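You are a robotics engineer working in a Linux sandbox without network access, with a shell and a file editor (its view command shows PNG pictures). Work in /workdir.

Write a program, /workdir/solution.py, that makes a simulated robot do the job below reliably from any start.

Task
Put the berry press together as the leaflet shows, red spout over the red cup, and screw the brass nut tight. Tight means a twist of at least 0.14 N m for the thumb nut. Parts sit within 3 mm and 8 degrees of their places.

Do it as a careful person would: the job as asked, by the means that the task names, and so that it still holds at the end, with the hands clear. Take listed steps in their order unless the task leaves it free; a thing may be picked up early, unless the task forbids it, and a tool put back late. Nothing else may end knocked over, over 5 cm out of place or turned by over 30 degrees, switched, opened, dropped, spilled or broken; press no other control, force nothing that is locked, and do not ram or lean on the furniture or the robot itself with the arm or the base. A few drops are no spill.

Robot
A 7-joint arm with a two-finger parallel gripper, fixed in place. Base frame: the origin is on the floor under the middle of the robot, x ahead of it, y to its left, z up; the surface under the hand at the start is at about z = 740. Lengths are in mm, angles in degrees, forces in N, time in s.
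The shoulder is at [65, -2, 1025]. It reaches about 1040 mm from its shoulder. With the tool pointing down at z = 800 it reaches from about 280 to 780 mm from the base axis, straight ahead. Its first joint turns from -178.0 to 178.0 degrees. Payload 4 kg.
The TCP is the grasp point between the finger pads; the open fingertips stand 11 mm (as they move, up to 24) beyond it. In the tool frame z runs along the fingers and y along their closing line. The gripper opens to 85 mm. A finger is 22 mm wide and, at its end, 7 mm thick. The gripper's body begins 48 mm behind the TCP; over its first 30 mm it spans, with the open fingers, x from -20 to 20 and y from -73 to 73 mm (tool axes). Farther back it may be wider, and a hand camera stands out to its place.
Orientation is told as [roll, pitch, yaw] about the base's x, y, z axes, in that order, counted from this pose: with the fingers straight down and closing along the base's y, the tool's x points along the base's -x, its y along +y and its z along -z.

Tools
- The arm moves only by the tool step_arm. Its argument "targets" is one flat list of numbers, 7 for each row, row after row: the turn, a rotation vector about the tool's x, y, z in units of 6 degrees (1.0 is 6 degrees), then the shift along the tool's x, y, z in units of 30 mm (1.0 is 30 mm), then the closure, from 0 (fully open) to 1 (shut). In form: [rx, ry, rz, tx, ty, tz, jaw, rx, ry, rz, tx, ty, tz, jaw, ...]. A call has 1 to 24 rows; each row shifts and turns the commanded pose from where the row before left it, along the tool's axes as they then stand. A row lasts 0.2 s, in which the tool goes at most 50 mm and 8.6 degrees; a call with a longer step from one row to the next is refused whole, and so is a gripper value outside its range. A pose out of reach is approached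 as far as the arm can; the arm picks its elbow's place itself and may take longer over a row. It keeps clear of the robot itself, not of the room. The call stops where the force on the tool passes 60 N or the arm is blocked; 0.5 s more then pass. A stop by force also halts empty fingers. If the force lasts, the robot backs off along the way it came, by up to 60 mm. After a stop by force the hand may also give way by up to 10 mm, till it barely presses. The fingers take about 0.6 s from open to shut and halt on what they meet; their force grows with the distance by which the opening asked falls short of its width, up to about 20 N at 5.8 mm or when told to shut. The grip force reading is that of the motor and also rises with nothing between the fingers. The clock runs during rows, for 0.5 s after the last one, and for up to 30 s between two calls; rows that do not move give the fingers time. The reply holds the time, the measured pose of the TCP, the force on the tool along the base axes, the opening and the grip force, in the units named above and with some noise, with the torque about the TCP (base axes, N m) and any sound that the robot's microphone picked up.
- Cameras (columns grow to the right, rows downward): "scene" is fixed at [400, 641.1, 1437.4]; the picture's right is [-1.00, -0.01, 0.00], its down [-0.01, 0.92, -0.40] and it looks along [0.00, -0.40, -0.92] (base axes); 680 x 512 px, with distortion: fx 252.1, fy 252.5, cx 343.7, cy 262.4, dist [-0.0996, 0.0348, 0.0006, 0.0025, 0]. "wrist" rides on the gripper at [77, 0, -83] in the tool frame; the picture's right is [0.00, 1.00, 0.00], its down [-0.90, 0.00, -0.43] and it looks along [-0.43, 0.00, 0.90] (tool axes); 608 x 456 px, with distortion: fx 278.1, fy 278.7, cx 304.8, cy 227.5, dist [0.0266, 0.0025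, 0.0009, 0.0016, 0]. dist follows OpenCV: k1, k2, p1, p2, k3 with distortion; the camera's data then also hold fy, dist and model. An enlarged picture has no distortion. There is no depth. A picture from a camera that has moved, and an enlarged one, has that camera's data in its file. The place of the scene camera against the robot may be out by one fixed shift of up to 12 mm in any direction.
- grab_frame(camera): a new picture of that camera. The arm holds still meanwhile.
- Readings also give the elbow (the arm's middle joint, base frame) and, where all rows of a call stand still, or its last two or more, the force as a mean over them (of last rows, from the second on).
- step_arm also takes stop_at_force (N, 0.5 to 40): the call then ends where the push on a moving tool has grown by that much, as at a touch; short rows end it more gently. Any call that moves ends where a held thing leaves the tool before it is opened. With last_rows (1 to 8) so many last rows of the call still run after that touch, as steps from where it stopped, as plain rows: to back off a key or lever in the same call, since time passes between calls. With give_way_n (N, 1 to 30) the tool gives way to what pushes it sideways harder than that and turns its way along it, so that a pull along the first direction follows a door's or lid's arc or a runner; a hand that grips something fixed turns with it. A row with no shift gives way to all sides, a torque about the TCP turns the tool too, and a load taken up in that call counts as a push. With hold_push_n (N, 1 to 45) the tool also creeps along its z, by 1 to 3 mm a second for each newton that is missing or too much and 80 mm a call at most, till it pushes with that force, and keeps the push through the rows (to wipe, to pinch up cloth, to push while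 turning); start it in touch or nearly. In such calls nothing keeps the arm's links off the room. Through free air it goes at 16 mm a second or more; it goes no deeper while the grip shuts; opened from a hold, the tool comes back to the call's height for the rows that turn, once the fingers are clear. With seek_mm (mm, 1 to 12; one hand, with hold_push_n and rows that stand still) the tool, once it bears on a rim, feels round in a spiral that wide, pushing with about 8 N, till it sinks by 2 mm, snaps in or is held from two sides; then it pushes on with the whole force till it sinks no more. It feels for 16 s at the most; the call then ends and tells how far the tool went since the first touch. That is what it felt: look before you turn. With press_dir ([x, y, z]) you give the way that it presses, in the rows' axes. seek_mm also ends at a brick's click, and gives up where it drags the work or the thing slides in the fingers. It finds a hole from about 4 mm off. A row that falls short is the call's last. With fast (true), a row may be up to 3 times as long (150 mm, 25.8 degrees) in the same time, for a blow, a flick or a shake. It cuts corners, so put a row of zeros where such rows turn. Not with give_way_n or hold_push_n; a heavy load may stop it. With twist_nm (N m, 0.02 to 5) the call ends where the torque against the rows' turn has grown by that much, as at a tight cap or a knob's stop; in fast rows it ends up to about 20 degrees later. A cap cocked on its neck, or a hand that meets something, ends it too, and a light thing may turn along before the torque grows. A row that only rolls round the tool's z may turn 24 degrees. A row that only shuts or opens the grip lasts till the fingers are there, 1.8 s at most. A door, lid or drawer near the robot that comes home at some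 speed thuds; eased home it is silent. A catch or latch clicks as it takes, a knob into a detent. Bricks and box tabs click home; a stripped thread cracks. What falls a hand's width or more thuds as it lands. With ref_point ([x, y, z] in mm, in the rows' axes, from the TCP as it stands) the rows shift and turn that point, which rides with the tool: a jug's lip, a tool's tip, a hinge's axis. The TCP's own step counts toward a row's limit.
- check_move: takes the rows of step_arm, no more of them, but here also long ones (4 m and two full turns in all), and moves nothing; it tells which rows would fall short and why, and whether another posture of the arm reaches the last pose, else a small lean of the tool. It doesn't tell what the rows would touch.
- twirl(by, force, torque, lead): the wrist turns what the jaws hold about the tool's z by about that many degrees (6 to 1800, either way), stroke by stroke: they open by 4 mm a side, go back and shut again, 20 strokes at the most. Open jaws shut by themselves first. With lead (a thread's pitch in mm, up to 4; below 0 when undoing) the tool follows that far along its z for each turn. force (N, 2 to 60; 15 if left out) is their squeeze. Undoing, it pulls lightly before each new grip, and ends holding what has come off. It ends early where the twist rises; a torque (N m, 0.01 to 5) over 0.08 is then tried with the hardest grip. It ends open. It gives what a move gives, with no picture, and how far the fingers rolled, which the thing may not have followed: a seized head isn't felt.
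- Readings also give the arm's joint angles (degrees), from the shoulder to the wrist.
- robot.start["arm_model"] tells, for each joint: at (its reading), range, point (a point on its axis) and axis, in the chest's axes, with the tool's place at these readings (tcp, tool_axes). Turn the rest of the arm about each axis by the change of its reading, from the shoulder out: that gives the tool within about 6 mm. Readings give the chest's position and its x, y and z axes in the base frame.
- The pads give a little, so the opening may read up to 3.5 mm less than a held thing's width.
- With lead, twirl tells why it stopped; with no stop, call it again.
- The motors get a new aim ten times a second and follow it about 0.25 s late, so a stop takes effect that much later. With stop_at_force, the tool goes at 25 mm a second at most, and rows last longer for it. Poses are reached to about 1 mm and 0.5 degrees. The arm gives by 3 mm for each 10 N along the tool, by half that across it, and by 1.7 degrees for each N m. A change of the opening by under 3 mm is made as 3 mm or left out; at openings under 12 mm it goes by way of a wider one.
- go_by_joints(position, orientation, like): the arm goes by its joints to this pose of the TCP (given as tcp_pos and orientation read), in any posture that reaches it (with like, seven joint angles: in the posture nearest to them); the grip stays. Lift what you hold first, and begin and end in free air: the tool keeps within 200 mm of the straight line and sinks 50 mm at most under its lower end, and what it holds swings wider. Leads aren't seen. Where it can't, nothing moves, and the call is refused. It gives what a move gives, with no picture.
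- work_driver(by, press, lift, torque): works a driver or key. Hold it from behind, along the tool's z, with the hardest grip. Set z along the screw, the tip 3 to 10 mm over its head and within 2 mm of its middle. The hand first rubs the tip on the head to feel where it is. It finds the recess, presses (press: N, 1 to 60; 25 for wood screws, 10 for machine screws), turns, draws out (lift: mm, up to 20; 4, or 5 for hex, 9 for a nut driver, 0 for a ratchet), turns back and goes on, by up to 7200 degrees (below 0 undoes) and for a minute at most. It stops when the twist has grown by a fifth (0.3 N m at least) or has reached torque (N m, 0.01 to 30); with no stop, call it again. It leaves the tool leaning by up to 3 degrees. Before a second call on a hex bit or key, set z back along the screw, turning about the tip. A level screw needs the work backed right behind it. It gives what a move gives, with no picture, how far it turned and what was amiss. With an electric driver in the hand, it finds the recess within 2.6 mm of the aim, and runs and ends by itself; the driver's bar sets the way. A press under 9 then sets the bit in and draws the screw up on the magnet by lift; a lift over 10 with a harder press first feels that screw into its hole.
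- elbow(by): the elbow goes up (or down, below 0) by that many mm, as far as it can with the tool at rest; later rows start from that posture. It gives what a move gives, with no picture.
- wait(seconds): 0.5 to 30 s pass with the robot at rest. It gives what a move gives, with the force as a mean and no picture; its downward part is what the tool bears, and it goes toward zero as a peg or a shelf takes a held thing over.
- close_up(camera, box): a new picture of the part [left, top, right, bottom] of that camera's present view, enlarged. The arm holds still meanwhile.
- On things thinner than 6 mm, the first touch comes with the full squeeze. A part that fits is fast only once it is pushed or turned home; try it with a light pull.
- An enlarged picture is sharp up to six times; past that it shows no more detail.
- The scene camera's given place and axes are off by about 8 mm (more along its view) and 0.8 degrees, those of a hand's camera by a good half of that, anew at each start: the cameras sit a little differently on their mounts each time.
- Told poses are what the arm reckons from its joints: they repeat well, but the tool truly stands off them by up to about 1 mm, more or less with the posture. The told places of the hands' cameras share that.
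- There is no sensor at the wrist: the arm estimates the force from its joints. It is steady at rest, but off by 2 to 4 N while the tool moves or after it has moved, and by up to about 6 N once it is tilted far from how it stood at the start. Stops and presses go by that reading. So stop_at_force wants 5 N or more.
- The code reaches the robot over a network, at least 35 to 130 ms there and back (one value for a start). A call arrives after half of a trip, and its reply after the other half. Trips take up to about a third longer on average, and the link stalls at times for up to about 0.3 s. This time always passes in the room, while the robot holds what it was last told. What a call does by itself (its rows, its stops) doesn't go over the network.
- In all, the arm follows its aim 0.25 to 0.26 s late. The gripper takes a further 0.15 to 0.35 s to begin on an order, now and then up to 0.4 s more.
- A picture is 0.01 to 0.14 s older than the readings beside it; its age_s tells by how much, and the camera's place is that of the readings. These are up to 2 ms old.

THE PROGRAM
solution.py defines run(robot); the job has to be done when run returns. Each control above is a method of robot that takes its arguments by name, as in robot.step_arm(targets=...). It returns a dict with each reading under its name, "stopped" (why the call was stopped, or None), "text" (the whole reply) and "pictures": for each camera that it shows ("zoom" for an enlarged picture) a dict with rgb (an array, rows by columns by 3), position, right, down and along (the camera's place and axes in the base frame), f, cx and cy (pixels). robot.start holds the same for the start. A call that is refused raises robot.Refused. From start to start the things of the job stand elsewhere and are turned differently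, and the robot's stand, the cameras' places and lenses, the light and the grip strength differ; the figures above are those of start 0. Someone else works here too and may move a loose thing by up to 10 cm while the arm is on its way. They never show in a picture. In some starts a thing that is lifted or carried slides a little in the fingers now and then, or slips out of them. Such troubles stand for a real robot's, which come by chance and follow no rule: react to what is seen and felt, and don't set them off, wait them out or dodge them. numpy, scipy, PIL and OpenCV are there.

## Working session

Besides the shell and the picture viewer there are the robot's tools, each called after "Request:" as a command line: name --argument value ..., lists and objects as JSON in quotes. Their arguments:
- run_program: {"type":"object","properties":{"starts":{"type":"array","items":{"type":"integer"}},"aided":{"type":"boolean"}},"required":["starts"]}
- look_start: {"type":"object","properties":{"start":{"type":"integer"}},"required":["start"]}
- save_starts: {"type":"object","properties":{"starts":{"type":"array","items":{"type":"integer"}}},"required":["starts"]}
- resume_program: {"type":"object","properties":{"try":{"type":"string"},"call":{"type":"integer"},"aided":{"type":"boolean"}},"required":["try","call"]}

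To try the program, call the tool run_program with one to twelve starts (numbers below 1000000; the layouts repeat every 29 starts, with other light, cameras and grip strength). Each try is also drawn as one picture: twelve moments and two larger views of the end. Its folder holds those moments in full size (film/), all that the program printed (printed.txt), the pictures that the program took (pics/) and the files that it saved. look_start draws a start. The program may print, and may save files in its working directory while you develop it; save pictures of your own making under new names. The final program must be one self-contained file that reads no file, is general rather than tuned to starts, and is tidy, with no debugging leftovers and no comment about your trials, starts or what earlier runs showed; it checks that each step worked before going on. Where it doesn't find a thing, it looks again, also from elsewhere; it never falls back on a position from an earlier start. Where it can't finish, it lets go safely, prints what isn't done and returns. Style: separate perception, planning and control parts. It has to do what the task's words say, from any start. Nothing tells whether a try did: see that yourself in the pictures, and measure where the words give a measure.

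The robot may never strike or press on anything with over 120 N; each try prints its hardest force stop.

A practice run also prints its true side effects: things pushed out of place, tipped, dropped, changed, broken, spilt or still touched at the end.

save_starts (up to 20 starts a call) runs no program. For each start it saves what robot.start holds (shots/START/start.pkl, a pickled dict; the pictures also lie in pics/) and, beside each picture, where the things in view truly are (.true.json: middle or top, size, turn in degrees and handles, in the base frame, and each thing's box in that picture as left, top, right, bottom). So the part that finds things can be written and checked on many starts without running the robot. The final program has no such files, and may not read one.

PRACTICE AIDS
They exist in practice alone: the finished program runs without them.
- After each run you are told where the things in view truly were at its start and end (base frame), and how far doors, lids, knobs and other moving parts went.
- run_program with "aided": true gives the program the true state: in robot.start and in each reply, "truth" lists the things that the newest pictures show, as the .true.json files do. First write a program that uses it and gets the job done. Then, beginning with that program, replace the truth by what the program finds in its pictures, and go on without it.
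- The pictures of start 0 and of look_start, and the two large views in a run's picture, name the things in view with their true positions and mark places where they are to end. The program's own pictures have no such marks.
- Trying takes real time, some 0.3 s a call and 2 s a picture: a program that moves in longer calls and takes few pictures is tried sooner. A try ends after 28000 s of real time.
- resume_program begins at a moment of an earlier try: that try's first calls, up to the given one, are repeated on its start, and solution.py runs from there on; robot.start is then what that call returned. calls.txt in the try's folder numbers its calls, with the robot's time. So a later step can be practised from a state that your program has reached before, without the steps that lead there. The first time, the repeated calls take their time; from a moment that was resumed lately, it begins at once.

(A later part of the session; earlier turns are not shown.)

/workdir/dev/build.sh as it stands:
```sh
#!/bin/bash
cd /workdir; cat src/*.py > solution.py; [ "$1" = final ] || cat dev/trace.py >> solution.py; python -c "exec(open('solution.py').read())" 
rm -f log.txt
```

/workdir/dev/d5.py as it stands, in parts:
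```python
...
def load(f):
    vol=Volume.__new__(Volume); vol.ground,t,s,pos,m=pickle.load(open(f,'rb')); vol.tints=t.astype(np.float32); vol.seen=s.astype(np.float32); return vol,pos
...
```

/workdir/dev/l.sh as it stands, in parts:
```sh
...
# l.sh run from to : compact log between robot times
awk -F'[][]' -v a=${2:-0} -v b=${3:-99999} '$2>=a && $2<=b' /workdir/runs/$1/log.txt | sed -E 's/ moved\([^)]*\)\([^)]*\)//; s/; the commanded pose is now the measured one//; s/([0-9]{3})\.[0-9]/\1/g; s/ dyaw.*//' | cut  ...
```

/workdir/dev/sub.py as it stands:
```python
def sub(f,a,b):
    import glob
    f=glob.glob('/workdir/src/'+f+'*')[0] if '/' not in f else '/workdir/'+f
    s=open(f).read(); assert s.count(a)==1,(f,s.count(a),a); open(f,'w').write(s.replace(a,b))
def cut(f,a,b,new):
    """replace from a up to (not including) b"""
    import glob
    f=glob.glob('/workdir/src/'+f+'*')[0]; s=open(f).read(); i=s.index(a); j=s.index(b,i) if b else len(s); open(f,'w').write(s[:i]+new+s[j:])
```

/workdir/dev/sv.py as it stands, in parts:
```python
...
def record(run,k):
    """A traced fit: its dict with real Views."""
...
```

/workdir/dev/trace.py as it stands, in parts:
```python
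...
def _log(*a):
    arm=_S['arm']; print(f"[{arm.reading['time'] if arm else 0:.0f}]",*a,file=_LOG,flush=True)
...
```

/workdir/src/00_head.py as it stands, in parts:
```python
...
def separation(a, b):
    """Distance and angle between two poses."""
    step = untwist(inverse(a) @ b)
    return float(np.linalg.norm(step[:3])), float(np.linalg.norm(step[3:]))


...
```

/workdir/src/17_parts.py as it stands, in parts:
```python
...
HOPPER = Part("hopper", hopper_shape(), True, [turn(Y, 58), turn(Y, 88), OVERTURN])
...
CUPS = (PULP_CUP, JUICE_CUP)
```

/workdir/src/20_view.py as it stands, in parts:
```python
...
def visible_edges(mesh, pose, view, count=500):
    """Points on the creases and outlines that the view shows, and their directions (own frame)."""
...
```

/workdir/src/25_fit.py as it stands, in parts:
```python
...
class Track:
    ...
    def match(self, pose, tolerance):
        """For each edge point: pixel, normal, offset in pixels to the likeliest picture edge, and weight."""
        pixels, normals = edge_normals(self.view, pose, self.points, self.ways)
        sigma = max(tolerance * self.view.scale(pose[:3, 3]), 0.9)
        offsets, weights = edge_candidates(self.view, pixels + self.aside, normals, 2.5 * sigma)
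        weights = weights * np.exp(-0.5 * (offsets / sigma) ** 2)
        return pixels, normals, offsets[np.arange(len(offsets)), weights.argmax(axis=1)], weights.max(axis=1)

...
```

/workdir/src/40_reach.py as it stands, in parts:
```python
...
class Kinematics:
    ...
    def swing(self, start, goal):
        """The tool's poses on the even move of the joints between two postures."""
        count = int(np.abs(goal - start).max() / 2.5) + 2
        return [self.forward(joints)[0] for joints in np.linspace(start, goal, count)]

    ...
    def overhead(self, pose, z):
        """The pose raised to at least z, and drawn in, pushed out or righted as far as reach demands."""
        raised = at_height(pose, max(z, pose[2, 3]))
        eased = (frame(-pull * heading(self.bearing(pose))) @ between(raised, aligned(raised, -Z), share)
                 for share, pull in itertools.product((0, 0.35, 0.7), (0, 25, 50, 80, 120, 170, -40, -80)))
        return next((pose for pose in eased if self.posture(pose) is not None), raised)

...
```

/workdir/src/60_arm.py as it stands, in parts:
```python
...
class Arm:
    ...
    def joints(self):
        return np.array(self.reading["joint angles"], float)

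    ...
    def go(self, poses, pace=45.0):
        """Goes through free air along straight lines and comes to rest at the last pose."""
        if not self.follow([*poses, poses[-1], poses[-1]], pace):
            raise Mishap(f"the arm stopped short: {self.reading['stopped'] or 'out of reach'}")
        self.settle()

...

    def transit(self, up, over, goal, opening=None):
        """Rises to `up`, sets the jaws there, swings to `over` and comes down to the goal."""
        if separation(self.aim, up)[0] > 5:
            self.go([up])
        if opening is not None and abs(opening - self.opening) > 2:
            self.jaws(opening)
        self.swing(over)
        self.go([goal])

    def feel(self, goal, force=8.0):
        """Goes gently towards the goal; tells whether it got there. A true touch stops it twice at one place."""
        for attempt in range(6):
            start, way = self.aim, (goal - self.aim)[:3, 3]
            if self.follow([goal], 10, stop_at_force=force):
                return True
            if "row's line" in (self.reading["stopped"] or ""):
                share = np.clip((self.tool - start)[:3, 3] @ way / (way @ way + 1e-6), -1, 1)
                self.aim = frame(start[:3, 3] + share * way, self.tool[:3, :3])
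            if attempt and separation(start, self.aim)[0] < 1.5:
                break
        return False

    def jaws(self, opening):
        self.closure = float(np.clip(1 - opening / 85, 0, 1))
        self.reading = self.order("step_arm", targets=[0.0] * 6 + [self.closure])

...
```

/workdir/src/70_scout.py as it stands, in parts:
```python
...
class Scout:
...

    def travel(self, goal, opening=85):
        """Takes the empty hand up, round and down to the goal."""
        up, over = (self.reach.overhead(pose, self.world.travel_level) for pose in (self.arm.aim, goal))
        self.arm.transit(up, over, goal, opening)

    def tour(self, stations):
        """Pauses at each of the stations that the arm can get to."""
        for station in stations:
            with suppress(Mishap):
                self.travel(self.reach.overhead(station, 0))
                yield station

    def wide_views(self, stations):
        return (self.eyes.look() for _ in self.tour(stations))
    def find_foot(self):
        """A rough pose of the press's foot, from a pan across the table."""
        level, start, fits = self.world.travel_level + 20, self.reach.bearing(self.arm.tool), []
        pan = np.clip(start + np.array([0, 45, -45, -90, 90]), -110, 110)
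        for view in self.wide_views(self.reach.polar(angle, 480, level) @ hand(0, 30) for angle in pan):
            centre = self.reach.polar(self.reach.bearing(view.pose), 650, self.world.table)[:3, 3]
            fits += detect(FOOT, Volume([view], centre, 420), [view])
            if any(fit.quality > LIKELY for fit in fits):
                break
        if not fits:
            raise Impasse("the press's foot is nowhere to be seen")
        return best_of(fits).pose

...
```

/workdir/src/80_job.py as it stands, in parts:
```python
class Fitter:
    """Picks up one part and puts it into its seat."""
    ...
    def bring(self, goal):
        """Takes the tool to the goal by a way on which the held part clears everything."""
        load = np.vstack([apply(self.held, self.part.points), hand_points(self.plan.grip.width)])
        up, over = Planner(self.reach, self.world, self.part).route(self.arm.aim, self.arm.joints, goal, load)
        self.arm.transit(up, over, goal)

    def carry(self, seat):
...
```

Request:
run_program --starts '[133,134,135,136,137,138,154,150]' --aided true

```text
start 133: the program ran to its end; ended at 1032 s after 519 calls; force stops 0; side effects: none; picture: runs/036_start133/film.png
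truly, at the start (base frame, mm): berry press foot middle [350.0, 573.0, 854.0], turned 144.0 degrees; pulp cup middle [202.0, 512.0, 769.0], turned 74.0 degrees; juice cup middle [243.0, 393.0, 769.0], turned 173.0 degrees; press bowl middle [179.0, 775.0, 773.0], turned -47.0 degrees; cone sieve middle [89.0, 629.0, 774.0], turned -129.0 degrees; auger middle [397.0, 230.0, 794.0], turned -172.0 degrees; hopper middle [527.0, 408.0, 755.0], turned 43.0 degrees; berry press crank middle [18.0, 715.0, 762.0], turned 61.0 degrees; thumb nut middle [322.0, 415.0, 749.0], turned 128.0 degrees; green hood middle [-14.0, 820.0, 765.0], turned -45.0 degrees
truly, at the end (base frame, mm): berry press foot middle [350.0, 573.0, 854.0], turned 144.0 degrees; pulp cup middle [423.0, 520.0, 785.0], turned 38.0 degrees; juice cup middle [277.0, 626.0, 785.0], turned -103.0 degrees; press bowl middle [350.0, 572.0, 857.0], turned 144.0 degrees; cone sieve middle [350.0, 573.0, 874.0], turned 135.0 degrees; auger middle [349.0, 573.0, 898.0], turned -88.0 degrees; hopper middle [350.0, 573.0, 916.0], turned 67.0 degrees; berry press crank middle [348.0, 616.0, 957.0], turned 92.0 degrees; thumb nut middle [350.0, 573.0, 964.0], turned 167.0 degrees; leaflet middle [463.0, 759.0, 873.0], turned -40.0 degrees; drying board middle [444.0, 298.0, 763.0], turned -45.0 degrees
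truly, parts that move: egg box lid turns from 0 (shut) to 150 (open) degrees: -0 at the start, -0 to -0 on the way, -0 at the end
The press is put together and its nut is tight.
['the arm stopped short: stopped in row 2:', 'the arm stopped short: stopped in row 2:'] 184

start 134: the program ran to its end; ended at 1088 s after 524 calls; force stops 0; side effects: none; picture: runs/036_start134/film.png
truly, at the start (base frame, mm): berry press foot middle [463.0, 478.0, 854.0], turned -35.0 degrees; pulp cup middle [284.0, 460.0, 769.0], turned -23.0 degrees; juice cup middle [419.0, 254.0, 769.0], turned -18.0 degrees; press bowl middle [295.0, 680.0, 773.0], turned 152.0 degrees; cone sieve middle [157.0, 535.0, 774.0], turned 36.0 degrees; auger middle [468.0, 114.0, 794.0], turned -154.0 degrees; hopper middle [597.0, 260.0, 755.0], turned -20.0 degrees; berry press crank middle [365.0, 362.0, 762.0], turned 0.0 degrees; thumb nut middle [733.0, 280.0, 749.0], turned -117.0 degrees; drying board middle [521.0, 141.0, 763.0], turned -66.0 degrees
truly, at the end (base frame, mm): berry press foot middle [462.0, 478.0, 854.0], turned -35.0 degrees; pulp cup middle [389.0, 531.0, 785.0], turned -13.0 degrees; juice cup middle [535.0, 425.0, 785.0], turned -23.0 degrees; press bowl middle [461.0, 478.0, 857.0], turned -36.0 degrees; cone sieve middle [463.0, 477.0, 874.0], turned -29.0 degrees; auger middle [462.0, 478.0, 898.0], turned -71.0 degrees; hopper middle [462.0, 477.0, 916.0], turned -26.0 degrees; berry press crank middle [503.0, 492.0, 957.0], turned 19.0 degrees; thumb nut middle [462.0, 478.0, 964.0], turned -93.0 degrees; leaflet middle [638.0, 622.0, 873.0], turned -45.0 degrees
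truly, parts that move: egg box lid turns from 0 (shut) to 150 (open) degrees: -0 at the start, -0 to -0 on the way, -0 at the end
The press is put together and its nut is tight.
None 182

start 135: the program ran to its end; ended at 1010 s after 485 calls; force stops 0; side effects: none; picture: runs/036_start135/film.png
truly, at the start (base frame, mm): berry press foot middle [423.0, 454.0, 854.0], turned -39.0 degrees; pulp cup middle [219.0, 318.0, 769.0], turned -7.0 degrees; juice cup middle [384.0, 264.0, 769.0], turned -39.0 degrees; press bowl middle [220.0, 705.0, 773.0], turned 42.0 degrees; cone sieve middle [99.0, 515.0, 774.0], turned 175.0 degrees; auger middle [534.0, 257.0, 794.0], turned -45.0 degrees; hopper middle [624.0, 335.0, 755.0], turned -43.0 degrees; berry press crank middle [296.0, 365.0, 762.0], turned -50.0 degrees; thumb nut middle [308.0, 247.0, 749.0], turned -20.0 degrees; egg box lid middle [630.0, -106.0, 814.0], turned to -0.0 degrees (shut 0.0, open 150.0); drying board middle [479.0, 192.0, 763.0], turned -45.0 degrees; egg box middle [629.0, -106.0, 773.0], turned 145.0 degrees
truly, at the end (base frame, mm): berry press foot middle [423.0, 454.0, 854.0], turned -39.0 degrees; pulp cup middle [352.0, 510.0, 785.0], turned 44.0 degrees; juice cup middle [493.0, 398.0, 785.0], turned -63.0 degrees; press bowl middle [422.0, 455.0, 857.0], turned -39.0 degrees; cone sieve middle [423.0, 454.0, 874.0], turned 92.0 degrees; auger middle [423.0, 454.0, 898.0], turned 20.0 degrees; hopper middle [423.0, 453.0, 916.0], turned -21.0 degrees; berry press crank middle [438.0, 413.0, 957.0], turned -70.0 degrees; thumb nut middle [423.0, 454.0, 964.0], turned -12.0 degrees; leaflet middle [559.0, 644.0, 873.0], turned -46.0 degrees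; drying board middle [479.0, 192.0, 763.0], turned -45.0 degrees
truly, parts that move: egg box lid turns from 0 (shut) to 150 (open) degrees: -0 at the start, -0 to -0 on the way, -0 at the end
The press is put together and its nut is tight.
None 167

start 136: the program ran to its end; ended at 1028 s after 492 calls; force stops 0; side effects: none; picture: runs/036_start136/film.png
truly, at the start (base frame, mm): berry press foot middle [409.0, 512.0, 854.0], turned 130.0 degrees; pulp cup middle [199.0, 462.0, 769.0], turned 168.0 degrees; juice cup middle [418.0, 316.0, 769.0], turned 15.0 degrees; press bowl middle [221.0, 678.0, 773.0], turned -114.0 degrees; cone sieve middle [113.0, 545.0, 774.0], turned -158.0 degrees; auger middle [605.0, 275.0, 775.0], turned 158.0 degrees; hopper middle [643.0, 336.0, 755.0], turned -42.0 degrees; berry press crank middle [326.0, 420.0, 762.0], turned -62.0 degrees; thumb nut middle [329.0, 293.0, 749.0], turned -79.0 degrees; drying board middle [515.0, 228.0, 763.0], turned -45.0 degrees; egg box lid middle [665.0, -70.0, 814.0], turned to -0.0 degrees (shut 0.0, open 150.0); egg box middle [665.0, -71.0, 773.0], turned 145.0 degrees
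truly, at the end (base frame, mm): berry press foot middle [409.0, 512.0, 854.0], turned 130.0 degrees; pulp cup middle [468.0, 442.0, 785.0], turned 106.0 degrees; juice cup middle [350.0, 581.0, 785.0], turned -65.0 degrees; press bowl middle [410.0, 510.0, 857.0], turned 130.0 degrees; cone sieve middle [410.0, 511.0, 874.0], turned 104.0 degrees; auger middle [409.0, 511.0, 898.0], turned -172.0 degrees; hopper middle [409.0, 511.0, 916.0], turned -33.0 degrees; berry press crank middle [367.0, 505.0, 957.0], turned -172.0 degrees; thumb nut middle [409.0, 512.0, 964.0], turned -8.0 degrees; leaflet middle [581.0, 665.0, 873.0], turned -40.0 degrees; drying board middle [515.0, 228.0, 763.0], turned -45.0 degrees
truly, parts that move: egg box lid turns from 0 (shut) to 150 (open) degrees: -0 at the start, -0 to -0 on the way, -0 at the end
The press is put together and its nut is tight.
None 182

start 137: the program ran to its end; ended at 1119 s after 520 calls; force stops 0; side effects: none; picture: runs/036_start137/film.png
truly, at the start (base frame, mm): berry press foot middle [429.0, 462.0, 854.0], turned -58.0 degrees; pulp cup middle [173.0, 382.0, 769.0], turned -101.0 degrees; juice cup middle [412.0, 256.0, 769.0], turned 69.0 degrees; press bowl middle [225.0, 625.0, 773.0], turned -15.0 degrees; cone sieve middle [99.0, 502.0, 774.0], turned -38.0 degrees; auger middle [494.0, 72.0, 794.0], turned 141.0 degrees; hopper middle [601.0, 321.0, 755.0], turned -59.0 degrees; berry press crank middle [294.0, 340.0, 762.0], turned -103.0 degrees; thumb nut middle [612.0, 135.0, 754.0], turned 77.0 degrees; drying board middle [539.0, 172.0, 763.0], turned -59.0 degrees; leaflet middle [570.0, 622.0, 873.0], turned -43.0 degrees
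truly, at the end (base frame, mm): berry press foot middle [429.0, 462.0, 854.0], turned -57.0 degrees; pulp cup middle [380.0, 538.0, 785.0], turned 127.0 degrees; juice cup middle [477.0, 387.0, 785.0], turned 57.0 degrees; press bowl middle [429.0, 464.0, 857.0], turned -57.0 degrees; cone sieve middle [429.0, 462.0, 874.0], turned -79.0 degrees; auger middle [429.0, 463.0, 898.0], turned 128.0 degrees; hopper middle [429.0, 462.0, 916.0], turned -26.0 degrees; berry press crank middle [456.0, 428.0, 957.0], turned -52.0 degrees; thumb nut middle [429.0, 462.0, 964.0], turned 40.0 degrees; leaflet middle [570.0, 622.0, 873.0], turned -43.0 degrees; drying board middle [539.0, 172.0, 763.0], turned -59.0 degrees
truly, parts that move: egg box lid turns from 0 (shut) to 150 (open) degrees: -0 at the start, -0 to -0 on the way, -0 at the end
The press is put together and its nut is tight.
['it is no longer where it was'] 268

start 138: the program ran to its end; ended at 999 s after 493 calls; force stops 0; side effects: none; picture: runs/036_start138/film.png
truly, at the start (base frame, mm): berry press foot middle [487.0, 560.0, 854.0], turned -42.0 degrees; pulp cup middle [339.0, 331.0, 769.0], turned -38.0 degrees; juice cup middle [375.0, 414.0, 769.0], turned -157.0 degrees; press bowl middle [305.0, 703.0, 773.0], turned -109.0 degrees; cone sieve middle [141.0, 614.0, 774.0], turned 49.0 degrees; auger middle [475.0, 339.0, 806.0], turned -111.0 degrees; hopper middle [641.0, 411.0, 755.0], turned -51.0 degrees; berry press crank middle [263.0, 502.0, 762.0], turned -87.0 degrees; thumb nut middle [442.0, 235.0, 749.0], turned 86.0 degrees; drying board middle [456.0, 332.0, 763.0], turned -52.0 degrees
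truly, at the end (base frame, mm): berry press foot middle [488.0, 560.0, 854.0], turned -42.0 degrees; pulp cup middle [421.0, 619.0, 785.0], turned 26.0 degrees; juice cup middle [555.0, 499.0, 785.0], turned 177.0 degrees; press bowl middle [487.0, 561.0, 857.0], turned -42.0 degrees; cone sieve middle [488.0, 560.0, 874.0], turned -37.0 degrees; auger middle [488.0, 560.0, 898.0], turned -137.0 degrees; hopper middle [488.0, 561.0, 916.0], turned -48.0 degrees; berry press crank middle [457.0, 530.0, 957.0], turned -137.0 degrees; thumb nut middle [488.0, 560.0, 964.0], turned 29.0 degrees; drying board middle [456.0, 332.0, 763.0], turned -52.0 degrees; leaflet middle [642.0, 689.0, 873.0], turned -45.0 degrees
truly, parts that move: egg box lid turns from 0 (shut) to 150 (open) degrees: -0 at the start, -0 to -0 on the way, -0 at the end
The press is put together and its nut is tight.
None 164

start 154: the program ran to its end; ended at 1002 s after 481 calls; force stops 0; side effects: none; picture: runs/036_start154/film.png
truly, at the start (base frame, mm): berry press foot middle [314.0, 489.0, 854.0], turned 131.0 degrees; pulp cup middle [174.0, 435.0, 769.0], turned -174.0 degrees; juice cup middle [284.0, 319.0, 769.0], turned 11.0 degrees; press bowl middle [162.0, 670.0, 773.0], turned 39.0 degrees; cone sieve middle [-9.0, 670.0, 774.0], turned 136.0 degrees; auger middle [358.0, 243.0, 806.0], turned -45.0 degrees; hopper middle [482.0, 355.0, 755.0], turned 127.0 degrees; berry press crank middle [80.0, 485.0, 762.0], turned 49.0 degrees; thumb nut middle [462.0, 227.0, 749.0], turned 80.0 degrees; drying board middle [373.0, 228.0, 763.0], turned -45.0 degrees
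truly, at the end (base frame, mm): berry press foot middle [314.0, 489.0, 854.0], turned 131.0 degrees; pulp cup middle [374.0, 422.0, 785.0], turned 153.0 degrees; juice cup middle [254.0, 557.0, 785.0], turned 37.0 degrees; press bowl middle [315.0, 488.0, 857.0], turned 133.0 degrees; cone sieve middle [314.0, 489.0, 874.0], turned 26.0 degrees; auger middle [314.0, 488.0, 898.0], turned 37.0 degrees; hopper middle [314.0, 489.0, 916.0], turned 139.0 degrees; berry press crank middle [288.0, 523.0, 957.0], turned 127.0 degrees; thumb nut middle [314.0, 489.0, 964.0], turned 151.0 degrees; leaflet middle [457.0, 679.0, 873.0], turned -46.0 degrees; drying board middle [373.0, 228.0, 763.0], turned -45.0 degrees
truly, parts that move: egg box lid turns from 0 (shut) to 150 (open) degrees: -0 at the start, -0 to -0 on the way, -0 at the end
The press is put together and its nut is tight.
None 172

start 150: the program ran to its end; ended at 1083 s after 516 calls; force stops 0; side effects: none; picture: runs/036_start150/film.png
truly, at the start (base frame, mm): berry press foot middle [341.0, 600.0, 854.0], turned -47.0 degrees; pulp cup middle [255.0, 504.0, 769.0], turned -27.0 degrees; juice cup middle [418.0, 239.0, 769.0], turned 107.0 degrees; press bowl middle [153.0, 774.0, 773.0], turned -22.0 degrees; cone sieve middle [124.0, 553.0, 774.0], turned -46.0 degrees; auger middle [209.0, 414.0, 794.0], turned -56.0 degrees; hopper middle [581.0, 452.0, 755.0], turned -54.0 degrees; berry press crank middle [324.0, 375.0, 762.0], turned -135.0 degrees; thumb nut middle [485.0, 366.0, 761.0], turned 84.0 degrees; drying board middle [473.0, 336.0, 763.0], turned -53.0 degrees; egg box lid middle [594.0, 0.0, 814.0], turned to -0.0 degrees (shut 0.0, open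 150.0); egg box middle [594.0, 0.0, 773.0], turned 145.0 degrees
truly, at the end (base frame, mm): berry press foot middle [340.0, 600.0, 854.0], turned -47.0 degrees; pulp cup middle [280.0, 667.0, 785.0], turned -45.0 degrees; juice cup middle [402.0, 534.0, 785.0], turned -164.0 degrees; press bowl middle [340.0, 601.0, 857.0], turned -47.0 degrees; cone sieve middle [341.0, 599.0, 874.0], turned -139.0 degrees; auger middle [340.0, 600.0, 898.0], turned -12.0 degrees; hopper middle [340.0, 599.0, 916.0], turned 5.0 degrees; berry press crank middle [383.0, 591.0, 957.0], turned -12.0 degrees; thumb nut middle [340.0, 600.0, 964.0], turned 112.0 degrees; drying board middle [473.0, 336.0, 763.0], turned -53.0 degrees; leaflet middle [452.0, 788.0, 873.0], turned -50.0 degrees
truly, parts that move: egg box lid turns from 0 (shut) to 150 (open) degrees: -0 at the start, -0 to -0 on the way, -0 at the end
The press is put together and its nut is tight.
['it is no longer where it was'] 185
```

```bash
cd /workdir; for s in 133 137 150; do echo "== $s"; grep -B3 -A5 "MISHAP \(it\|the arm\)" runs/036_start$s/log.txt | grep -v shut| sed -E 's/ moved\([^)]*\)\([^)]*\)//; s/; the commanded pose is now the measured one//; s/ dyaw.*//; s/([0-9]{3})\.[0-9]/\1/g' | cut -c1-200; done; grep -c REFUSED runs/036*/log.txt | tr '\n' ' '
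```

```text
== 133
[1]   follow False  off(-0.1 0.4 -41.6) 0.1deg at (-69 462 1028) F (-1.3 0.8 0.3) w 85.1 (94 25 -17 78 8 77 68) stopped in row 2: the arm was blocked (arm near the robot's body) []
[1] MISHAP the arm stopped short: stopped in row 2: the arm was blocked (arm near the robot's body)
[2]   follow False  off(-0.1 -0.1 -38.5) 0.1deg at (-69 462 1032) F (-0.4 0.6 0.0) w 85.1 (94 25 -18 78 8 78 68) stopped in row 2: the arm was blocked (arm near the robot's body) []
[2] MISHAP the arm stopped short: stopped in row 2: the arm was blocked (arm near the robot's body)
[8] detect foot 1 ['0.83(349 575)', '0.28(494 669)', '0.27(414 531)']
[16]    go_by_joints (82 50 -30 32 12 87 37) -> (83 44 -36 55 58 97 -104) (182 129) 7.9 
[25]    go_by_joints (84 44 -36 55 58 97 -104) -> (62 49 -3 28 2 89 -0) (226 60.3) 6.0 
[63] mount (-0.25 -0.79 3.14 -0.36 0.23 0.30)
[63] detect foot 8 ['0.80(350 573)', '0.26(402 536)', '0.26(294 614)']
== 137
[265] PLAN bowl c2.3 49/40>30/40 d0 S0 play9 seat(428 462 824)
[277] o19 approach bowl s0.93 c0.97 at(226 624 740) tilt 0.3 err(-0.0 -0.5 0.5) ttilt 0
[279] o20 approach bowl s0.02 c0.04 at(226 623 740) tilt 0.3 err(26.5 84.0 0.5) ttilt 0
[280] MISHAP it is no longer where it was
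[297] o21 inspect bowl s0.08 c0.01 at(231 628 740) tilt 4.0 err(31.4 85.3 1.1) ttilt 0
[354] detect bowl 3 ['0.90(200 539)', '0.35(410 699)', '0.31(99 502)']
[384] o22 inspect bowl s1.00 c0.96 at(200 539 740) tilt 0.0 err(-0.1 -0.7 0.3) ttilt 0
[384] PLAN bowl c2.3 53/40>30/40 d0 S0 play9 seat(428 462 824)
[396] o23 approach bowl s1.04 c0.91 at(200 539 740) tilt 0.0 err(0.3 -0.6 0.2) ttilt 0
== 150
[206] o10 inspect juice cup s0.98 c1.00 at(418 238 739) tilt 0.1 err(0.8 -0.3 -0.3) ttilt 0
[206] PLAN juice cup c0.2 -34/5>30/5 d0 S0 play10 seat(402 533 756)
[220] o11 approach juice cup s0.08 c0.16 at(418 241 740) tilt 0.1 err(34.5 -40.7 0.0) ttilt 0
[222] MISHAP it is no longer where it was
[237] o12 inspect juice cup s0.14 c0.16 at(397 234 737) tilt 5.3 err(15.5 -49.2 -2.6) ttilt 0
[283] detect juice cup 3 ['0.81(385 282)', '0.20(376 329)']
[302] o13 inspect juice cup s0.97 c1.00 at(385 281 739) tilt 0.1 err(1.0 -0.5 -0.5) ttilt 0
[302] PLAN juice cup c0.1 -56/20>15/20 d0 S0 play10 seat(402 533 756)
[319] o14 approach juice cup s1.00 c1.00 at(384 282 740) tilt 0.1 err(0.3 0.0 0.0) ttilt 0
runs/036_start133/log.txt:1 runs/036_start134/log.txt:1 runs/036_start135/log.txt:1 runs/036_start136/log.txt:1 runs/036_start137/log.txt:0 runs/036_start138/log.txt:0 runs/036_start150/log.txt:1 runs/036_start154/log.txt:1 
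```

```bash
cd /workdir && python - <<'EOF'
exec(open('/workdir/dev/sub.py').read())
cut('60', "    def transit(", "    def feel(", "")
cut('70', "    def travel(", "    def tour(", '''    def travel(self, goal, opening=85):
        """Takes the empty hand up, round and down to the goal. It stays low only beside the robot's own mast."""
        arm, level = self.arm, self.world.travel_level
        up, over = (self.reach.overhead(pose, level) for pose in (arm.aim, goal))
        is_hemmed_in = arm.joints[0] > self.reach.MAST_LIMIT + 3 and arm.aim[2, 3] > level - 80
        if separation(arm.aim, up)[0] > 5 and not is_hemmed_in:
            arm.go([up])
        if abs(opening - arm.opening) > 2:
            arm.jaws(opening)
        arm.swing(over)
        arm.go([goal])

''')
sub('70', """        pan = np.clip(start + np.array([0, 45, -45, -90, 90]), -110, 110)
""", """        pan = dict.fromkeys(np.clip(start + np.array([0, -45, 45, -90, 90]), -110, self.reach.MAST_LIMIT - 4))
""")
sub('80', """        self.arm.transit(up, over, goal)
""", """        if separation(self.arm.aim, up)[0] > 5:
            self.arm.go([up])
        self.arm.swing(over)
        self.arm.go([goal])
""")
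EOF
grep -h -m1 -o "go_by_joints.*" runs/03[3-6]*/log.txt | head -0; grep -h "" runs/036_start133/calls.txt | head -12 | cut -c1-200; python - <<'EOF'
import pickle,glob,numpy as np
for f in sorted(glob.glob('/workdir/shots/*/start.pkl'),key=lambda f:int(f.split('/')[-2])):
    d=pickle.load(open(f,'rb')); print(f.split('/')[-2],np.round(d['tcp_pos']),np.round(d['joint angles']))
EOF
```

```text
1 0.9 s step_arm
2 1.7 s step_arm
3 2.9 s step_arm
4 7.0 s go_by_joints
5 8.1 s step_arm
6 8.2 s grab_frame
7 15.1 s go_by_joints
8 16.2 s step_arm
9 16.3 s grab_frame
10 24.1 s go_by_joints
11 25.3 s step_arm
12 25.3 s grab_frame
0 [ 177.  425. 1005.] [ 70.  20.  -6.  89.   2.  70. 104.]
1 [ 296.  379. 1068.] [ 58.  19.  -0.  80.   0.  82. 122.]
2 [ 460.  -13. 1062.] [125. -45.  79.  91.  44.  97. 136.]
3 [ 459.   26. 1060.] [-45.  43. -95.  88.  43.  95. 133.]
4 [ 344.  304. 1057.] [ 47.  15.  -0.  87.   0.  78. 133.]
5 [ 136.  438. 1039.] [ 80.  19.   1.  84.  -0.  76. 100.]
6 [ 351.  296. 1104.] [ 44.  14.  -1.  80.   0.  86. 134.]
7 [ 361.  283. 1036.] [ 37.  16.  -8.  90.   2.  74. 135.]
8 [ 364.  245. 1078.] [ 25.  12. -17.  88.   4.  81. 138.]
9 [ 267.  374. 1028.] [ 59.  18.  -2.  89.   1.  74. 118.]
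10 [ 224.  402. 1034.] [ 66.  18.  -3.  87.   1.  75. 111.]
11 [ 105.  361. 1094.] [80.  7. -3. 90.  0. 83. 97.]
12 [ -20.  459. 1032.] [95. 23. -7. 81.  3. 77. 78.]
13 [ 240.  392. 1011.] [ 64.  19.  -2.  90.   0.  71. 114.]
14 [   9.  459. 1038.] [95. 22. -2. 81.  1. 78. 83.]
```

```bash
cd /workdir && python - <<'EOF'
exec(open('/workdir/dev/sub.py').read())
sub('70', """It stays low only beside the robot's own mast.\"\"\"""", """From a start beside the mast it can't rise first.\"\"\"""")
sub('70', """arm.joints[0] > self.reach.MAST_LIMIT + 3 and arm.aim[2, 3] > level - 80""", """not self.world.poses and arm.joints[0] > self.reach.MAST_LIMIT and arm.aim[2, 3] > level - 100""")
EOF
awk 'length>120 {print FILENAME":"FNR": "$0}' src/*.py; cat dev/sab.py | head -60; cat dev/sabuild.sh; cat dev/flip.py | head -70
```

```text
# ---- development harness: drops each part once on purpose to exercise the recovery ----
_rng=np.random.default_rng(SEED)
_dropped=set(); _carry=Fitter.carry
def _sab_carry(self,seat):
    arm=self.arm
    if self.part in _dropped or self.part.name.split()[0] not in SAB: return _carry(self,seat)
    if 'seeded' not in _S:
        global _rng; _rng=np.random.default_rng(SEED+int(abs(arm.robot.start['tcp_pos'][0])*10)); _S['seeded']=1
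    _dropped.add(self.part); mode=_rng.choice(MODES)
    if mode=='tilt':
        for k in range(30):
            want=_rng.uniform(60,150); centre=frame(apply(arm.aim@self.held,self.part.middle))
            goal=shift(z=45)@centre@turn(heading(_rng.uniform(0,360)),want*(1-k/60))@inverse(centre)@arm.aim
            sp=self.world.space(self.part); pts=np.vstack([hand_points(85),apply(self.held,self.part.points)])
            if self.reach.strain(goal)<6 and self.reach.track([between(shift(z=45)@arm.aim,goal,j/8) for j in range(9)],arm.joints) is not None and all(sp.clearance(apply(between(shift(z=45)@arm.aim,goal,j/8),pts))>8 for j in range(9)):
                arm.go([shift(z=45)@arm.aim,goal]); break
    else:
        goal=shift(z=seat.entry+10)@self.hold_at(seat.pose)
        if mode=='mid':
            goal=between(arm.aim,goal,_rng.uniform(.4,.9)); goal=at_height(goal,max(goal[2,3],(shift(z=seat.entry+10)@self.hold_at(seat.pose))[2,3]))
        else: goal=frame(_rng.normal(size=3)*(6,6,0)+(0,0,15))@goal
        self.bring(goal)
    _log('SABOTAGE',self.part.name,mode,f'tilt {tilt(arm.aim@self.held):.0f}',_f((arm.aim@self.held)[:3,3],0))
    arm.jaws(min(self.plan.grip.width+24,85)); arm.robot.wait(seconds=1.0)
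    raise Mishap('sabotage')
Fitter.carry=_sab_carry
tighten=lambda scout:None
_fit=Fitter.fit
def _sab_fit(self):
    if self.part in _S.setdefault('gave up',set()): return
    try: _fit(self); _log('FITTED',self.part.name)
    except Impasse as e:
        _log('GAVE UP',e); print('gave up',e); _S['gave up'].add(self.part)
        if self.part not in CUPS and self.part is not HOPPER: raise
Fitter.fit=_sab_fit
#!/bin/bash
# sabuild.sh seed "modes" "parts"
cd /workdir; (cat src/*.py dev/trace.py; echo "SEED=$1; MODES='$2'.split(); SAB='$3'.split()"; cat dev/sab.py) > solution.py; python -c "exec(open('solution.py').read())"; rm -f log.txt

# ---- development harness: lays parts in odd poses on purpose, then fits them ----
def _flip(scout,part,target):
    world=scout.world; f=Fitter(scout,part)
    for step in range(4):
        scout.locate(part); pose=world.poses[part]
        if abs(tilt(pose)-target)<32: _log('FLIPPED',part.name,round(tilt(pose))); return
        pl=Planner(scout.reach,world,part,fall=24); plan=None
        for t in (([180,165,150,88] if part is HOPPER else [180,150,135,120,90]) if target>150 else [target]):
            if t<tilt(pose)+20: continue
            seats=[]
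            for yaw in range(0,360,30):
              for lie in ([turn(Y,t)] if part.is_round or part is CRANK and t>140 else [turn(X,t),turn(X,-t)]):
                r=turn(Z,yaw)@lie@frame(-part.middle); r=frame((*apply(pose,part.middle)[:2],world.table-apply(r,part.points)[:,2].min()))@r
                if pl.space.distance(apply(r,part.points))>8: seats.append(Seat(r,40))
            plans=list(pl.transfers(pose,seats))
            if plans: plan=plans[-1]; break
        if plan is None: _log('NOFLIP',part.name); return
        _log('FLIP',part.name,t,plan.drop); f.plan=plan
        try: f.pick_up(); f.put_down(f.carry(plan.seat),plan.drop)
        except Mishap: f.recover()
def _run(robot):
    arm,world=Arm(robot),World(740.0); scout=Scout(arm,world)
    scout.survey(scout.find_foot()); scout.locate_foot(); out=[]
    for part in PLACES:
        t=TODO.get(part.name.split()[0])
        if t is None: continue
        try:
            if t: _flip(scout,part,t)
            Fitter(scout,part).fit(); _log('FITTED',part.name); out.append(part.name[:5]+' ok')
        except Impasse as e:
            _log('GAVE UP',e); out.append(str(e))
    print(out)
```

```bash
cd /workdir && python - <<'EOF'
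s=open('dev/sab.py').read()
s=s[:s.index('_fit=Fitter.fit')]+'''_adv=Fitter.advance
def _sab_adv(self):
    try:
        _adv(self)
        if self.part in self.world.fitted: _log('FITTED',self.part.name)
    except Impasse as e:
        _log('GAVE UP',e); print('gave up',e)
        if self.part not in CUPS and self.part is not HOPPER: raise
        self.world.fitted.add(self.part)
Fitter.advance=_sab_adv
'''
open('dev/sab.py','w').write(s)
EOF
dev/sabuild.sh 7 "mid" "pulp bowl sieve auger hopper crank nut"
```

```text
(no output)
```

Request:
run_program --starts '[157,162,146,152]' --aided true

```text
start 157: the program ran to its end; ended at 2525 s after 928 calls; force stops 0; side effects: bp crank was dropped, not set down; bp auger was dropped, not set down; bp sieve was dropped, not set down; picture: runs/037_start157/film.png
truly, at the start (base frame, mm): berry press foot middle [327.0, 601.0, 854.0], turned -50.0 degrees; pulp cup middle [173.0, 561.0, 769.0], turned 68.0 degrees; juice cup middle [321.0, 377.0, 769.0], turned -11.0 degrees; press bowl middle [186.0, 822.0, 773.0], turned -125.0 degrees; cone sieve middle [91.0, 633.0, 774.0], turned 25.0 degrees; auger middle [392.0, 215.0, 794.0], turned 129.0 degrees; hopper middle [506.0, 379.0, 755.0], turned -11.0 degrees; berry press crank middle [251.0, 439.0, 762.0], turned 65.0 degrees; thumb nut middle [222.0, 502.0, 749.0], turned -125.0 degrees
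truly, at the end (base frame, mm): berry press foot middle [327.0, 601.0, 854.0], turned -50.0 degrees; pulp cup middle [268.0, 669.0, 785.0], turned -35.0 degrees; juice cup middle [385.0, 533.0, 785.0], turned 60.0 degrees; press bowl middle [326.0, 602.0, 857.0], turned -50.0 degrees; cone sieve middle [327.0, 601.0, 874.0], turned -65.0 degrees; auger middle [327.0, 601.0, 898.0], turned -130.0 degrees; hopper middle [393.0, 493.0, 791.0], turned 129.0 degrees; berry press crank middle [299.0, 568.0, 957.0], turned -130.0 degrees; thumb nut middle [302.0, 577.0, 950.0], turned -86.0 degrees; drying board middle [418.0, 272.0, 763.0], turned -37.0 degrees; egg box lid middle [594.0, 0.0, 814.0], turned to -0.0 degrees (shut 0.0, open 150.0); leaflet middle [537.0, 690.0, 873.0], turned -50.0 degrees
truly, parts that move: egg box lid turns from 0 (shut) to 150 (open) degrees: -0 at the start, -0 to -0 on the way, -0 at the end
gave up the hopper is nowhere to be seen
gave up the nut is nowhere to be seen
Not done: the nut is nowhere to be seen. Still to fit: nut; the nut is not known to be tight.
['sabotage', 'sabotage', 'sabotage', "the jaws didn't close on it as planned", 'sabotage', 'sabotage', 'sabotage', 'sabotage'] 923

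start 162: the program ran to its end; ended at 2387 s after 836 calls; force stops 0; side effects: bp hopper on the floor; bp hopper was dropped, not set down; bp auger was dropped, not set down; bp sieve was dropped, not set down; picture: runs/037_start162/film.png
truly, at the start (base frame, mm): berry press foot middle [350.0, 573.0, 854.0], turned 144.0 degrees; pulp cup middle [202.0, 512.0, 769.0], turned 74.0 degrees; juice cup middle [243.0, 393.0, 769.0], turned 173.0 degrees; press bowl middle [179.0, 775.0, 773.0], turned -47.0 degrees; cone sieve middle [89.0, 629.0, 774.0], turned -129.0 degrees; auger middle [397.0, 230.0, 794.0], turned -172.0 degrees; hopper middle [527.0, 408.0, 755.0], turned 43.0 degrees; berry press crank middle [18.0, 715.0, 762.0], turned 61.0 degrees; thumb nut middle [322.0, 415.0, 749.0], turned 128.0 degrees
truly, at the end (base frame, mm): berry press foot middle [350.0, 573.0, 854.0], turned 144.0 degrees; pulp cup middle [423.0, 520.0, 785.0], turned -64.0 degrees; juice cup middle [276.0, 625.0, 785.0], turned -101.0 degrees; press bowl middle [351.0, 572.0, 857.0], turned 144.0 degrees; cone sieve middle [350.0, 572.0, 874.0], turned -17.0 degrees; auger middle [350.0, 574.0, 898.0], turned -67.0 degrees; hopper middle [564.0, -59.0, 15.0], turned 13.0 degrees; berry press crank middle [333.0, 613.0, 958.0], turned 113.0 degrees; thumb nut middle [347.0, 544.0, 905.0], turned 169.0 degrees; drying board middle [444.0, 298.0, 763.0], turned -45.0 degrees; leaflet middle [463.0, 759.0, 873.0], turned -40.0 degrees
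truly, parts that move: egg box lid turns from 0 (shut) to 150 (open) degrees: -0 at the start, -0 to -0 on the way, -0 at the end
gave up the hopper is nowhere to be seen
gave up the nut is nowhere to be seen
Not done: the nut is nowhere to be seen. Still to fit: nut; the nut is not known to be tight.
['sabotage', 'sabotage', 'sabotage', 'the arm stopped short: stopped in row 3:', 'sabotage', 'sabotage', 'the arm stopped short: the held thing le', 'sabotage'] 977

start 146: the program ran to its end; ended at 2440 s after 735 calls; force stops 0; side effects: bp hopper on the floor; bp crank on the floor; bp auger was dropped, not set down; bp sieve was dropped, not set down; bp hopper was dropped, not set down; bp bowl was dropped, not set down; picture: runs/037_start146/film.png
truly, at the start (base frame, mm): berry press foot middle [477.0, 535.0, 854.0], turned -44.0 degrees; pulp cup middle [232.0, 539.0, 769.0], turned -141.0 degrees; juice cup middle [380.0, 417.0, 769.0], turned 91.0 degrees; press bowl middle [278.0, 785.0, 773.0], turned 53.0 degrees; cone sieve middle [167.0, 621.0, 774.0], turned 80.0 degrees; auger middle [480.0, 163.0, 794.0], turned 48.0 degrees; hopper middle [655.0, 371.0, 755.0], turned -143.0 degrees; berry press crank middle [313.0, 484.0, 762.0], turned 61.0 degrees; thumb nut middle [584.0, 300.0, 749.0], turned 130.0 degrees
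truly, at the end (base frame, mm): berry press foot middle [477.0, 535.0, 854.0], turned -44.0 degrees; pulp cup middle [413.0, 598.0, 785.0], turned 142.0 degrees; juice cup middle [542.0, 473.0, 785.0], turned 65.0 degrees; press bowl middle [476.0, 536.0, 857.0], turned -44.0 degrees; cone sieve middle [478.0, 535.0, 874.0], turned 25.0 degrees; auger middle [477.0, 536.0, 898.0], turned 36.0 degrees; hopper middle [1336.0, 239.0, 15.0], turned -158.0 degrees; berry press crank middle [-161.0, 287.0, 13.0], turned -67.0 degrees; thumb nut middle [584.0, 300.0, 749.0], turned 130.0 degrees; leaflet middle [623.0, 685.0, 873.0], turned -48.0 degrees; drying board middle [520.0, 220.0, 763.0], turned -19.0 degrees
truly, parts that move: egg box lid turns from 0 (shut) to 150 (open) degrees: -0 at the start, -0 to -0 on the way, -0 at the end
gave up the hopper is nowhere to be seen
gave up the crank is nowhere to be seen
Not done: the crank is nowhere to be seen. Still to fit: crank, nut; the nut is not known to be tight.
['it is no longer where it was', 'sabotage', 'sabotage', 'sabotage', 'sabotage', 'sabotage', 'sabotage'] 1202

start 152: the program ran to its end; ended at 2297 s after 896 calls; force stops 0; side effects: bp nut was dropped, not set down; bp hopper was dropped, not set down; bp crank was dropped, not set down; bp auger was dropped, not set down; bp sieve was dropped, not set down; picture: runs/037_start152/film.png
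truly, at the start (base frame, mm): berry press foot middle [435.0, 513.0, 854.0], turned -45.0 degrees; pulp cup middle [163.0, 643.0, 769.0], turned -15.0 degrees; juice cup middle [359.0, 376.0, 769.0], turned 134.0 degrees; press bowl middle [260.0, 745.0, 773.0], turned 154.0 degrees; cone sieve middle [111.0, 503.0, 774.0], turned 102.0 degrees; auger middle [450.0, 168.0, 794.0], turned 146.0 degrees; hopper middle [586.0, 326.0, 755.0], turned -147.0 degrees; berry press crank middle [262.0, 475.0, 762.0], turned 173.0 degrees; thumb nut middle [609.0, 206.0, 749.0], turned -83.0 degrees
truly, at the end (base frame, mm): berry press foot middle [435.0, 513.0, 854.0], turned -45.0 degrees; pulp cup middle [372.0, 576.0, 785.0], turned -153.0 degrees; juice cup middle [498.0, 450.0, 785.0], turned -155.0 degrees; press bowl middle [434.0, 513.0, 857.0], turned -44.0 degrees; cone sieve middle [436.0, 513.0, 874.0], turned 94.0 degrees; auger middle [435.0, 512.0, 898.0], turned 43.0 degrees; hopper middle [435.0, 512.0, 916.0], turned 177.0 degrees; berry press crank middle [464.0, 481.0, 957.0], turned -47.0 degrees; thumb nut middle [435.0, 513.0, 971.0], turned 39.0 degrees; leaflet middle [609.0, 618.0, 873.0], turned -46.0 degrees; drying board middle [499.0, 210.0, 763.0], turned -40.0 degrees
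truly, parts that move: egg box lid turns from 0 (shut) to 150 (open) degrees: -0 at the start, -0 to -0 on the way, -0 at the end
The press is put together and its nut is tight.
['sabotage', 'sabotage', 'sabotage', 'sabotage', 'sabotage', 'sabotage', 'there is no safe way to take hold of it', 'there is no safe way to take hold of it', 'there is no safe way to take hold of it', 'there is no safe way to take hold of it', 'sabotage'] 581
```

```bash
cd /workdir && dev/build.sh; grep -A16 "SABOTAGE hopper" runs/037_start157/log.txt | grep -v "shut\|go_by"| sed -E 's/ moved\([^)]*\)\([^)]*\)//; s/ dyaw.*//; s/([0-9]{3})\.[0-9]/\1/g' | cut -c1-150; grep -B3 -A1 "no safe way" runs/037_start152/log.txt | grep -v "shut\|go_by\|MISH"| sed -E 's/ moved\([^)]*\)\([^)]*\)//; s/ dyaw.*//; s/([0-9]{3})\.[0-9]/\1/g' | cut -c1-150 | uniq
```

```text
[1226] SABOTAGE hopper mid tilt 0 (352 573 990)
[1227] MISHAP sabotage
[1252] o87 inspect hopper s0.44 c0.66 at(335 567 759) tilt 89.9 err(-26.9 82.1 -32.7) ttilt 134
[1297] detect hopper 3 ['0.50(377 477)', '0.47(385 541)', '0.43(552 572)']
[1322] o88 inspect hopper s0.47 c0.90 at(378 494 733) tilt 30.1 err(6.2 6.7 -45.0) ttilt 134
[1358] o89 inspect hopper s0.44 c0.83 at(378 494 733) tilt 30.3 err(6.4 6.5 -45.7) ttilt 134
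[1401] o90 inspect hopper s0.40 c0.86 at(396 546 792) tilt 99.9 err(16.6 37.1 -1.9) ttilt 134
[1473] detect hopper 8 ['0.42(383 466)', '0.40(552 582)', '0.40(605 536)']
[1473] detect crank 8 ['0.81(233 401)', '0.48(555 551)', '0.48(496 601)']
[1473] detect nut 8 ['0.81(222 502)', '0.34(-172 928)', '0.26(-78 863)']
[1473] detect drying board 8 ['0.84(421 277)', '0.31(656 239)', '0.28(785 356)']
[1513] o91 inspect hopper s0.45 c0.66 at(381 466 777) tilt 105 err(8.6 -14.5 -18.3) ttilt 134
[1553] o92 inspect hopper s0.42 c0.71 at(374 469 782) tilt 106 err(3.8 -12.3 -13.6) ttilt 134
[1453] o106 locate_square auger's square s0.96 c0.98 at(435 513 843) tilt 0.0 err(0.3 0.0 -0.5) ttilt 0
[1453] o107 locate_square auger's square s0.92 c0.98 at(435 512 843) tilt 0.0 err(0.2 -0.1 -0.3) ttilt 0
[1453] PLAN crank None
[1480] o108 inspect crank s1.00 c0.37 at(446 512 812) tilt 162 err(72.8 -163 30.0) ttilt 90
--
[1517] o113 locate_square auger's square s0.66 c0.40 at(436 516 841) tilt 0.0 err(1.5 3.5 -2.5) ttilt 0
[1517] o114 locate_square auger's square s0.94 c1.00 at(435 513 843) tilt 0.0 err(0.5 0.1 -0.7) ttilt 0
[1517] PLAN crank None
[1536] o115 inspect crank s0.85 c0.42 at(407 530 837) tilt 126 err(71.3 -164 37.9) ttilt 90
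--
[1562] o120 locate_square auger's square s0.73 c0.86 at(435 514 844) tilt 0.0 err(0.3 1.0 0.4) ttilt 0
[1562] o121 locate_square auger's square s0.91 c0.98 at(434 512 844) tilt 0.0 err(-0.2 -0.4 0.9) ttilt 0
[1562] PLAN crank None
[1582] o122 inspect crank s0.60 c1.00 at(426 550 844) tilt 132 err(84.4 -163 45.9) ttilt 90
--
[1658] o128 locate_square auger's square s0.75 c0.74 at(434 510 843) tilt 0.0 err(-0.9 -2.5 -0.3) ttilt 0
[1658] o129 locate_square auger's square s0.91 c0.98 at(434 512 844) tilt 0.0 err(-0.3 -0.2 0.6) ttilt 0
[1658] PLAN crank None
[1677] o130 inspect crank s0.58 c0.86 at(367 557 800) tilt 99.6 err(67.8 -158 44.5) ttilt 90
```

```bash
cd /workdir && cat > dev/v1.py <<'EOF'
exec(open('/workdir/dev/sv.py').read())
import re
def share(d):
    out=[]
    for v in d['views']:
        n=len(visible_edges(d['part'].mesh,d['fit'],v)[0]); s=v.screens; v.screens=[]; m=len(visible_edges(d['part'].mesh,d['fit'],v)[0]); v.screens=s; out.append((n,m))
    return out
rows=[]
for run in sys.argv[1:]:
    for l in open(f'/workdir/runs/{run}/log.txt'):
        m=re.match(r'\[\d+\] o(\d+) inspect (\w+).* s([\d.]+) c([\d.]+).*err\(([^)]*)\)',l)
        if not m or float(m[3])<0.55: continue
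        e=np.linalg.norm([float(x) for x in m[5].split()]); d=record(run,int(m[1])); sh=share(d)
        f=sum(n for n,_ in sh)/max(sum(k for _,k in sh),1)
        if e>8 or f<0.7: print(run[-3:],m[1],m[2],m[3],m[4],'FALSE' if e>8 else 'true',round(f,2),sh,flush=True)
EOF
OMP_NUM_THREADS=1 python dev/v1.py 037_start152 037_start146 036_start133 & OMP_NUM_THREADS=1 python dev/v1.py 037_start157 037_start162 036_start137; wait
```

```text
152 100 crank 0.75 0.57 FALSE 0.06 [(31, 397), (14, 416)]
157 93 hopper 0.60 0.65 FALSE 1.0 [(304, 304), (312, 312)]
157 95 hopper 0.57 0.53 FALSE 1.0 [(161, 161), (306, 306)]
152 101 crank 0.91 0.97 FALSE 0.02 [(0, 411), (0, 334), (28, 399), (0, 383)]
157 97 hopper 0.68 0.49 FALSE 1.0 [(306, 306), (285, 285)]
152 108 crank 1.00 0.37 FALSE 0.05 [(25, 404), (20, 419)]
152 115 crank 0.85 0.42 FALSE 0.04 [(26, 308), (0, 385)]
152 122 crank 0.60 1.00 FALSE 0.02 [(17, 427), (2, 430)]
152 123 crank 0.96 1.00 FALSE 0.07 [(81, 386), (0, 383), (23, 399), (0, 402)]
152 130 crank 0.58 0.86 FALSE 0.18 [(143, 404), (0, 409)]
157 152 nut 0.78 0.04 FALSE 0.1 [(32, 302), (31, 309)]
157 153 nut 0.55 0.00 FALSE 0.19 [(95, 199), (0, 301)]
157 158 nut 0.59 0.00 FALSE 0.18 [(49, 322), (66, 302)]
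152 174 nut 0.91 0.01 FALSE 0.08 [(42, 306), (3, 266)]
162 7 pulp 0.68 0.70 FALSE 1.0 [(329, 329), (328, 328)]
162 8 pulp 0.57 0.67 FALSE 1.0 [(329, 329), (328, 328), (234, 234), (330, 330)]
162 85 hopper 0.69 0.56 FALSE 1.0 [(284, 284), (174, 174)]
162 86 hopper 0.60 0.59 FALSE 1.0 [(283, 283), (162, 162), (284, 284), (284, 284)]
146 78 hopper 0.63 0.59 FALSE 1.0 [(285, 285), (304, 304)]
162 87 hopper 0.65 0.50 FALSE 1.0 [(287, 287), (308, 308)]
146 80 hopper 0.63 0.65 FALSE 1.0 [(305, 305), (321, 321)]
146 83 hopper 0.70 0.56 FALSE 1.0 [(282, 282), (282, 282)]
162 88 hopper 0.56 0.61 FALSE 1.0 [(287, 287), (308, 308), (310, 310), (287, 287)]
162 91 hopper 0.67 0.56 FALSE 1.0 [(286, 286), (285, 285)]
146 84 hopper 0.64 0.54 FALSE 1.0 [(161, 161), (282, 282), (283, 283), (161, 161)]
146 85 hopper 0.56 0.60 FALSE 1.0 [(285, 285), (163, 163)]
162 92 hopper 0.59 0.62 FALSE 1.0 [(286, 286), (285, 285), (163, 163), (349, 349)]
162 93 hopper 0.65 0.63 FALSE 1.0 [(306, 306), (281, 281)]
146 86 hopper 0.56 0.61 FALSE 1.0 [(286, 286), (162, 162), (163, 163), (305, 305)]
146 87 hopper 0.66 0.51 FALSE 1.0 [(309, 309), (284, 284)]
162 94 hopper 0.58 0.58 FALSE 1.0 [(286, 286), (286, 286), (163, 163), (286, 286)]
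162 95 hopper 0.59 0.86 FALSE 1.0 [(286, 286), (331, 331)]
146 88 hopper 0.63 0.51 FALSE 1.0 [(286, 286), (305, 305), (173, 173), (286, 286)]
146 102 crank 0.63 0.84 FALSE 0.79 [(317, 416), (340, 417)]
162 128 nut 0.76 0.20 FALSE 1.0 [(310, 310), (301, 301)]
146 103 crank 0.70 0.64 FALSE 0.78 [(313, 416), (344, 417), (309, 414), (335, 419)]
146 104 crank 0.70 0.80 FALSE 0.79 [(328, 416), (333, 417)]
162 129 nut 0.72 0.18 FALSE 1.0 [(310, 310), (301, 301), (312, 312), (297, 297)]
162 132 nut 0.69 0.14 FALSE 1.0 [(421, 421), (389, 389)]
146 105 crank 0.71 0.66 FALSE 0.79 [(334, 415), (348, 415), (328, 417), (309, 414)]
162 133 nut 0.68 0.13 FALSE 1.0 [(380, 380), (327, 327), (381, 381), (396, 396)]
146 106 crank 0.73 0.47 FALSE 0.6 [(251, 417), (249, 417)]
162 134 nut 0.62 0.11 FALSE 1.0 [(421, 421), (397, 397)]
146 107 crank 0.66 0.44 FALSE 0.61 [(252, 414), (233, 412), (274, 413), (249, 407)]
146 108 crank 0.64 0.46 FALSE 1.0 [(371, 371), (415, 415)]
```

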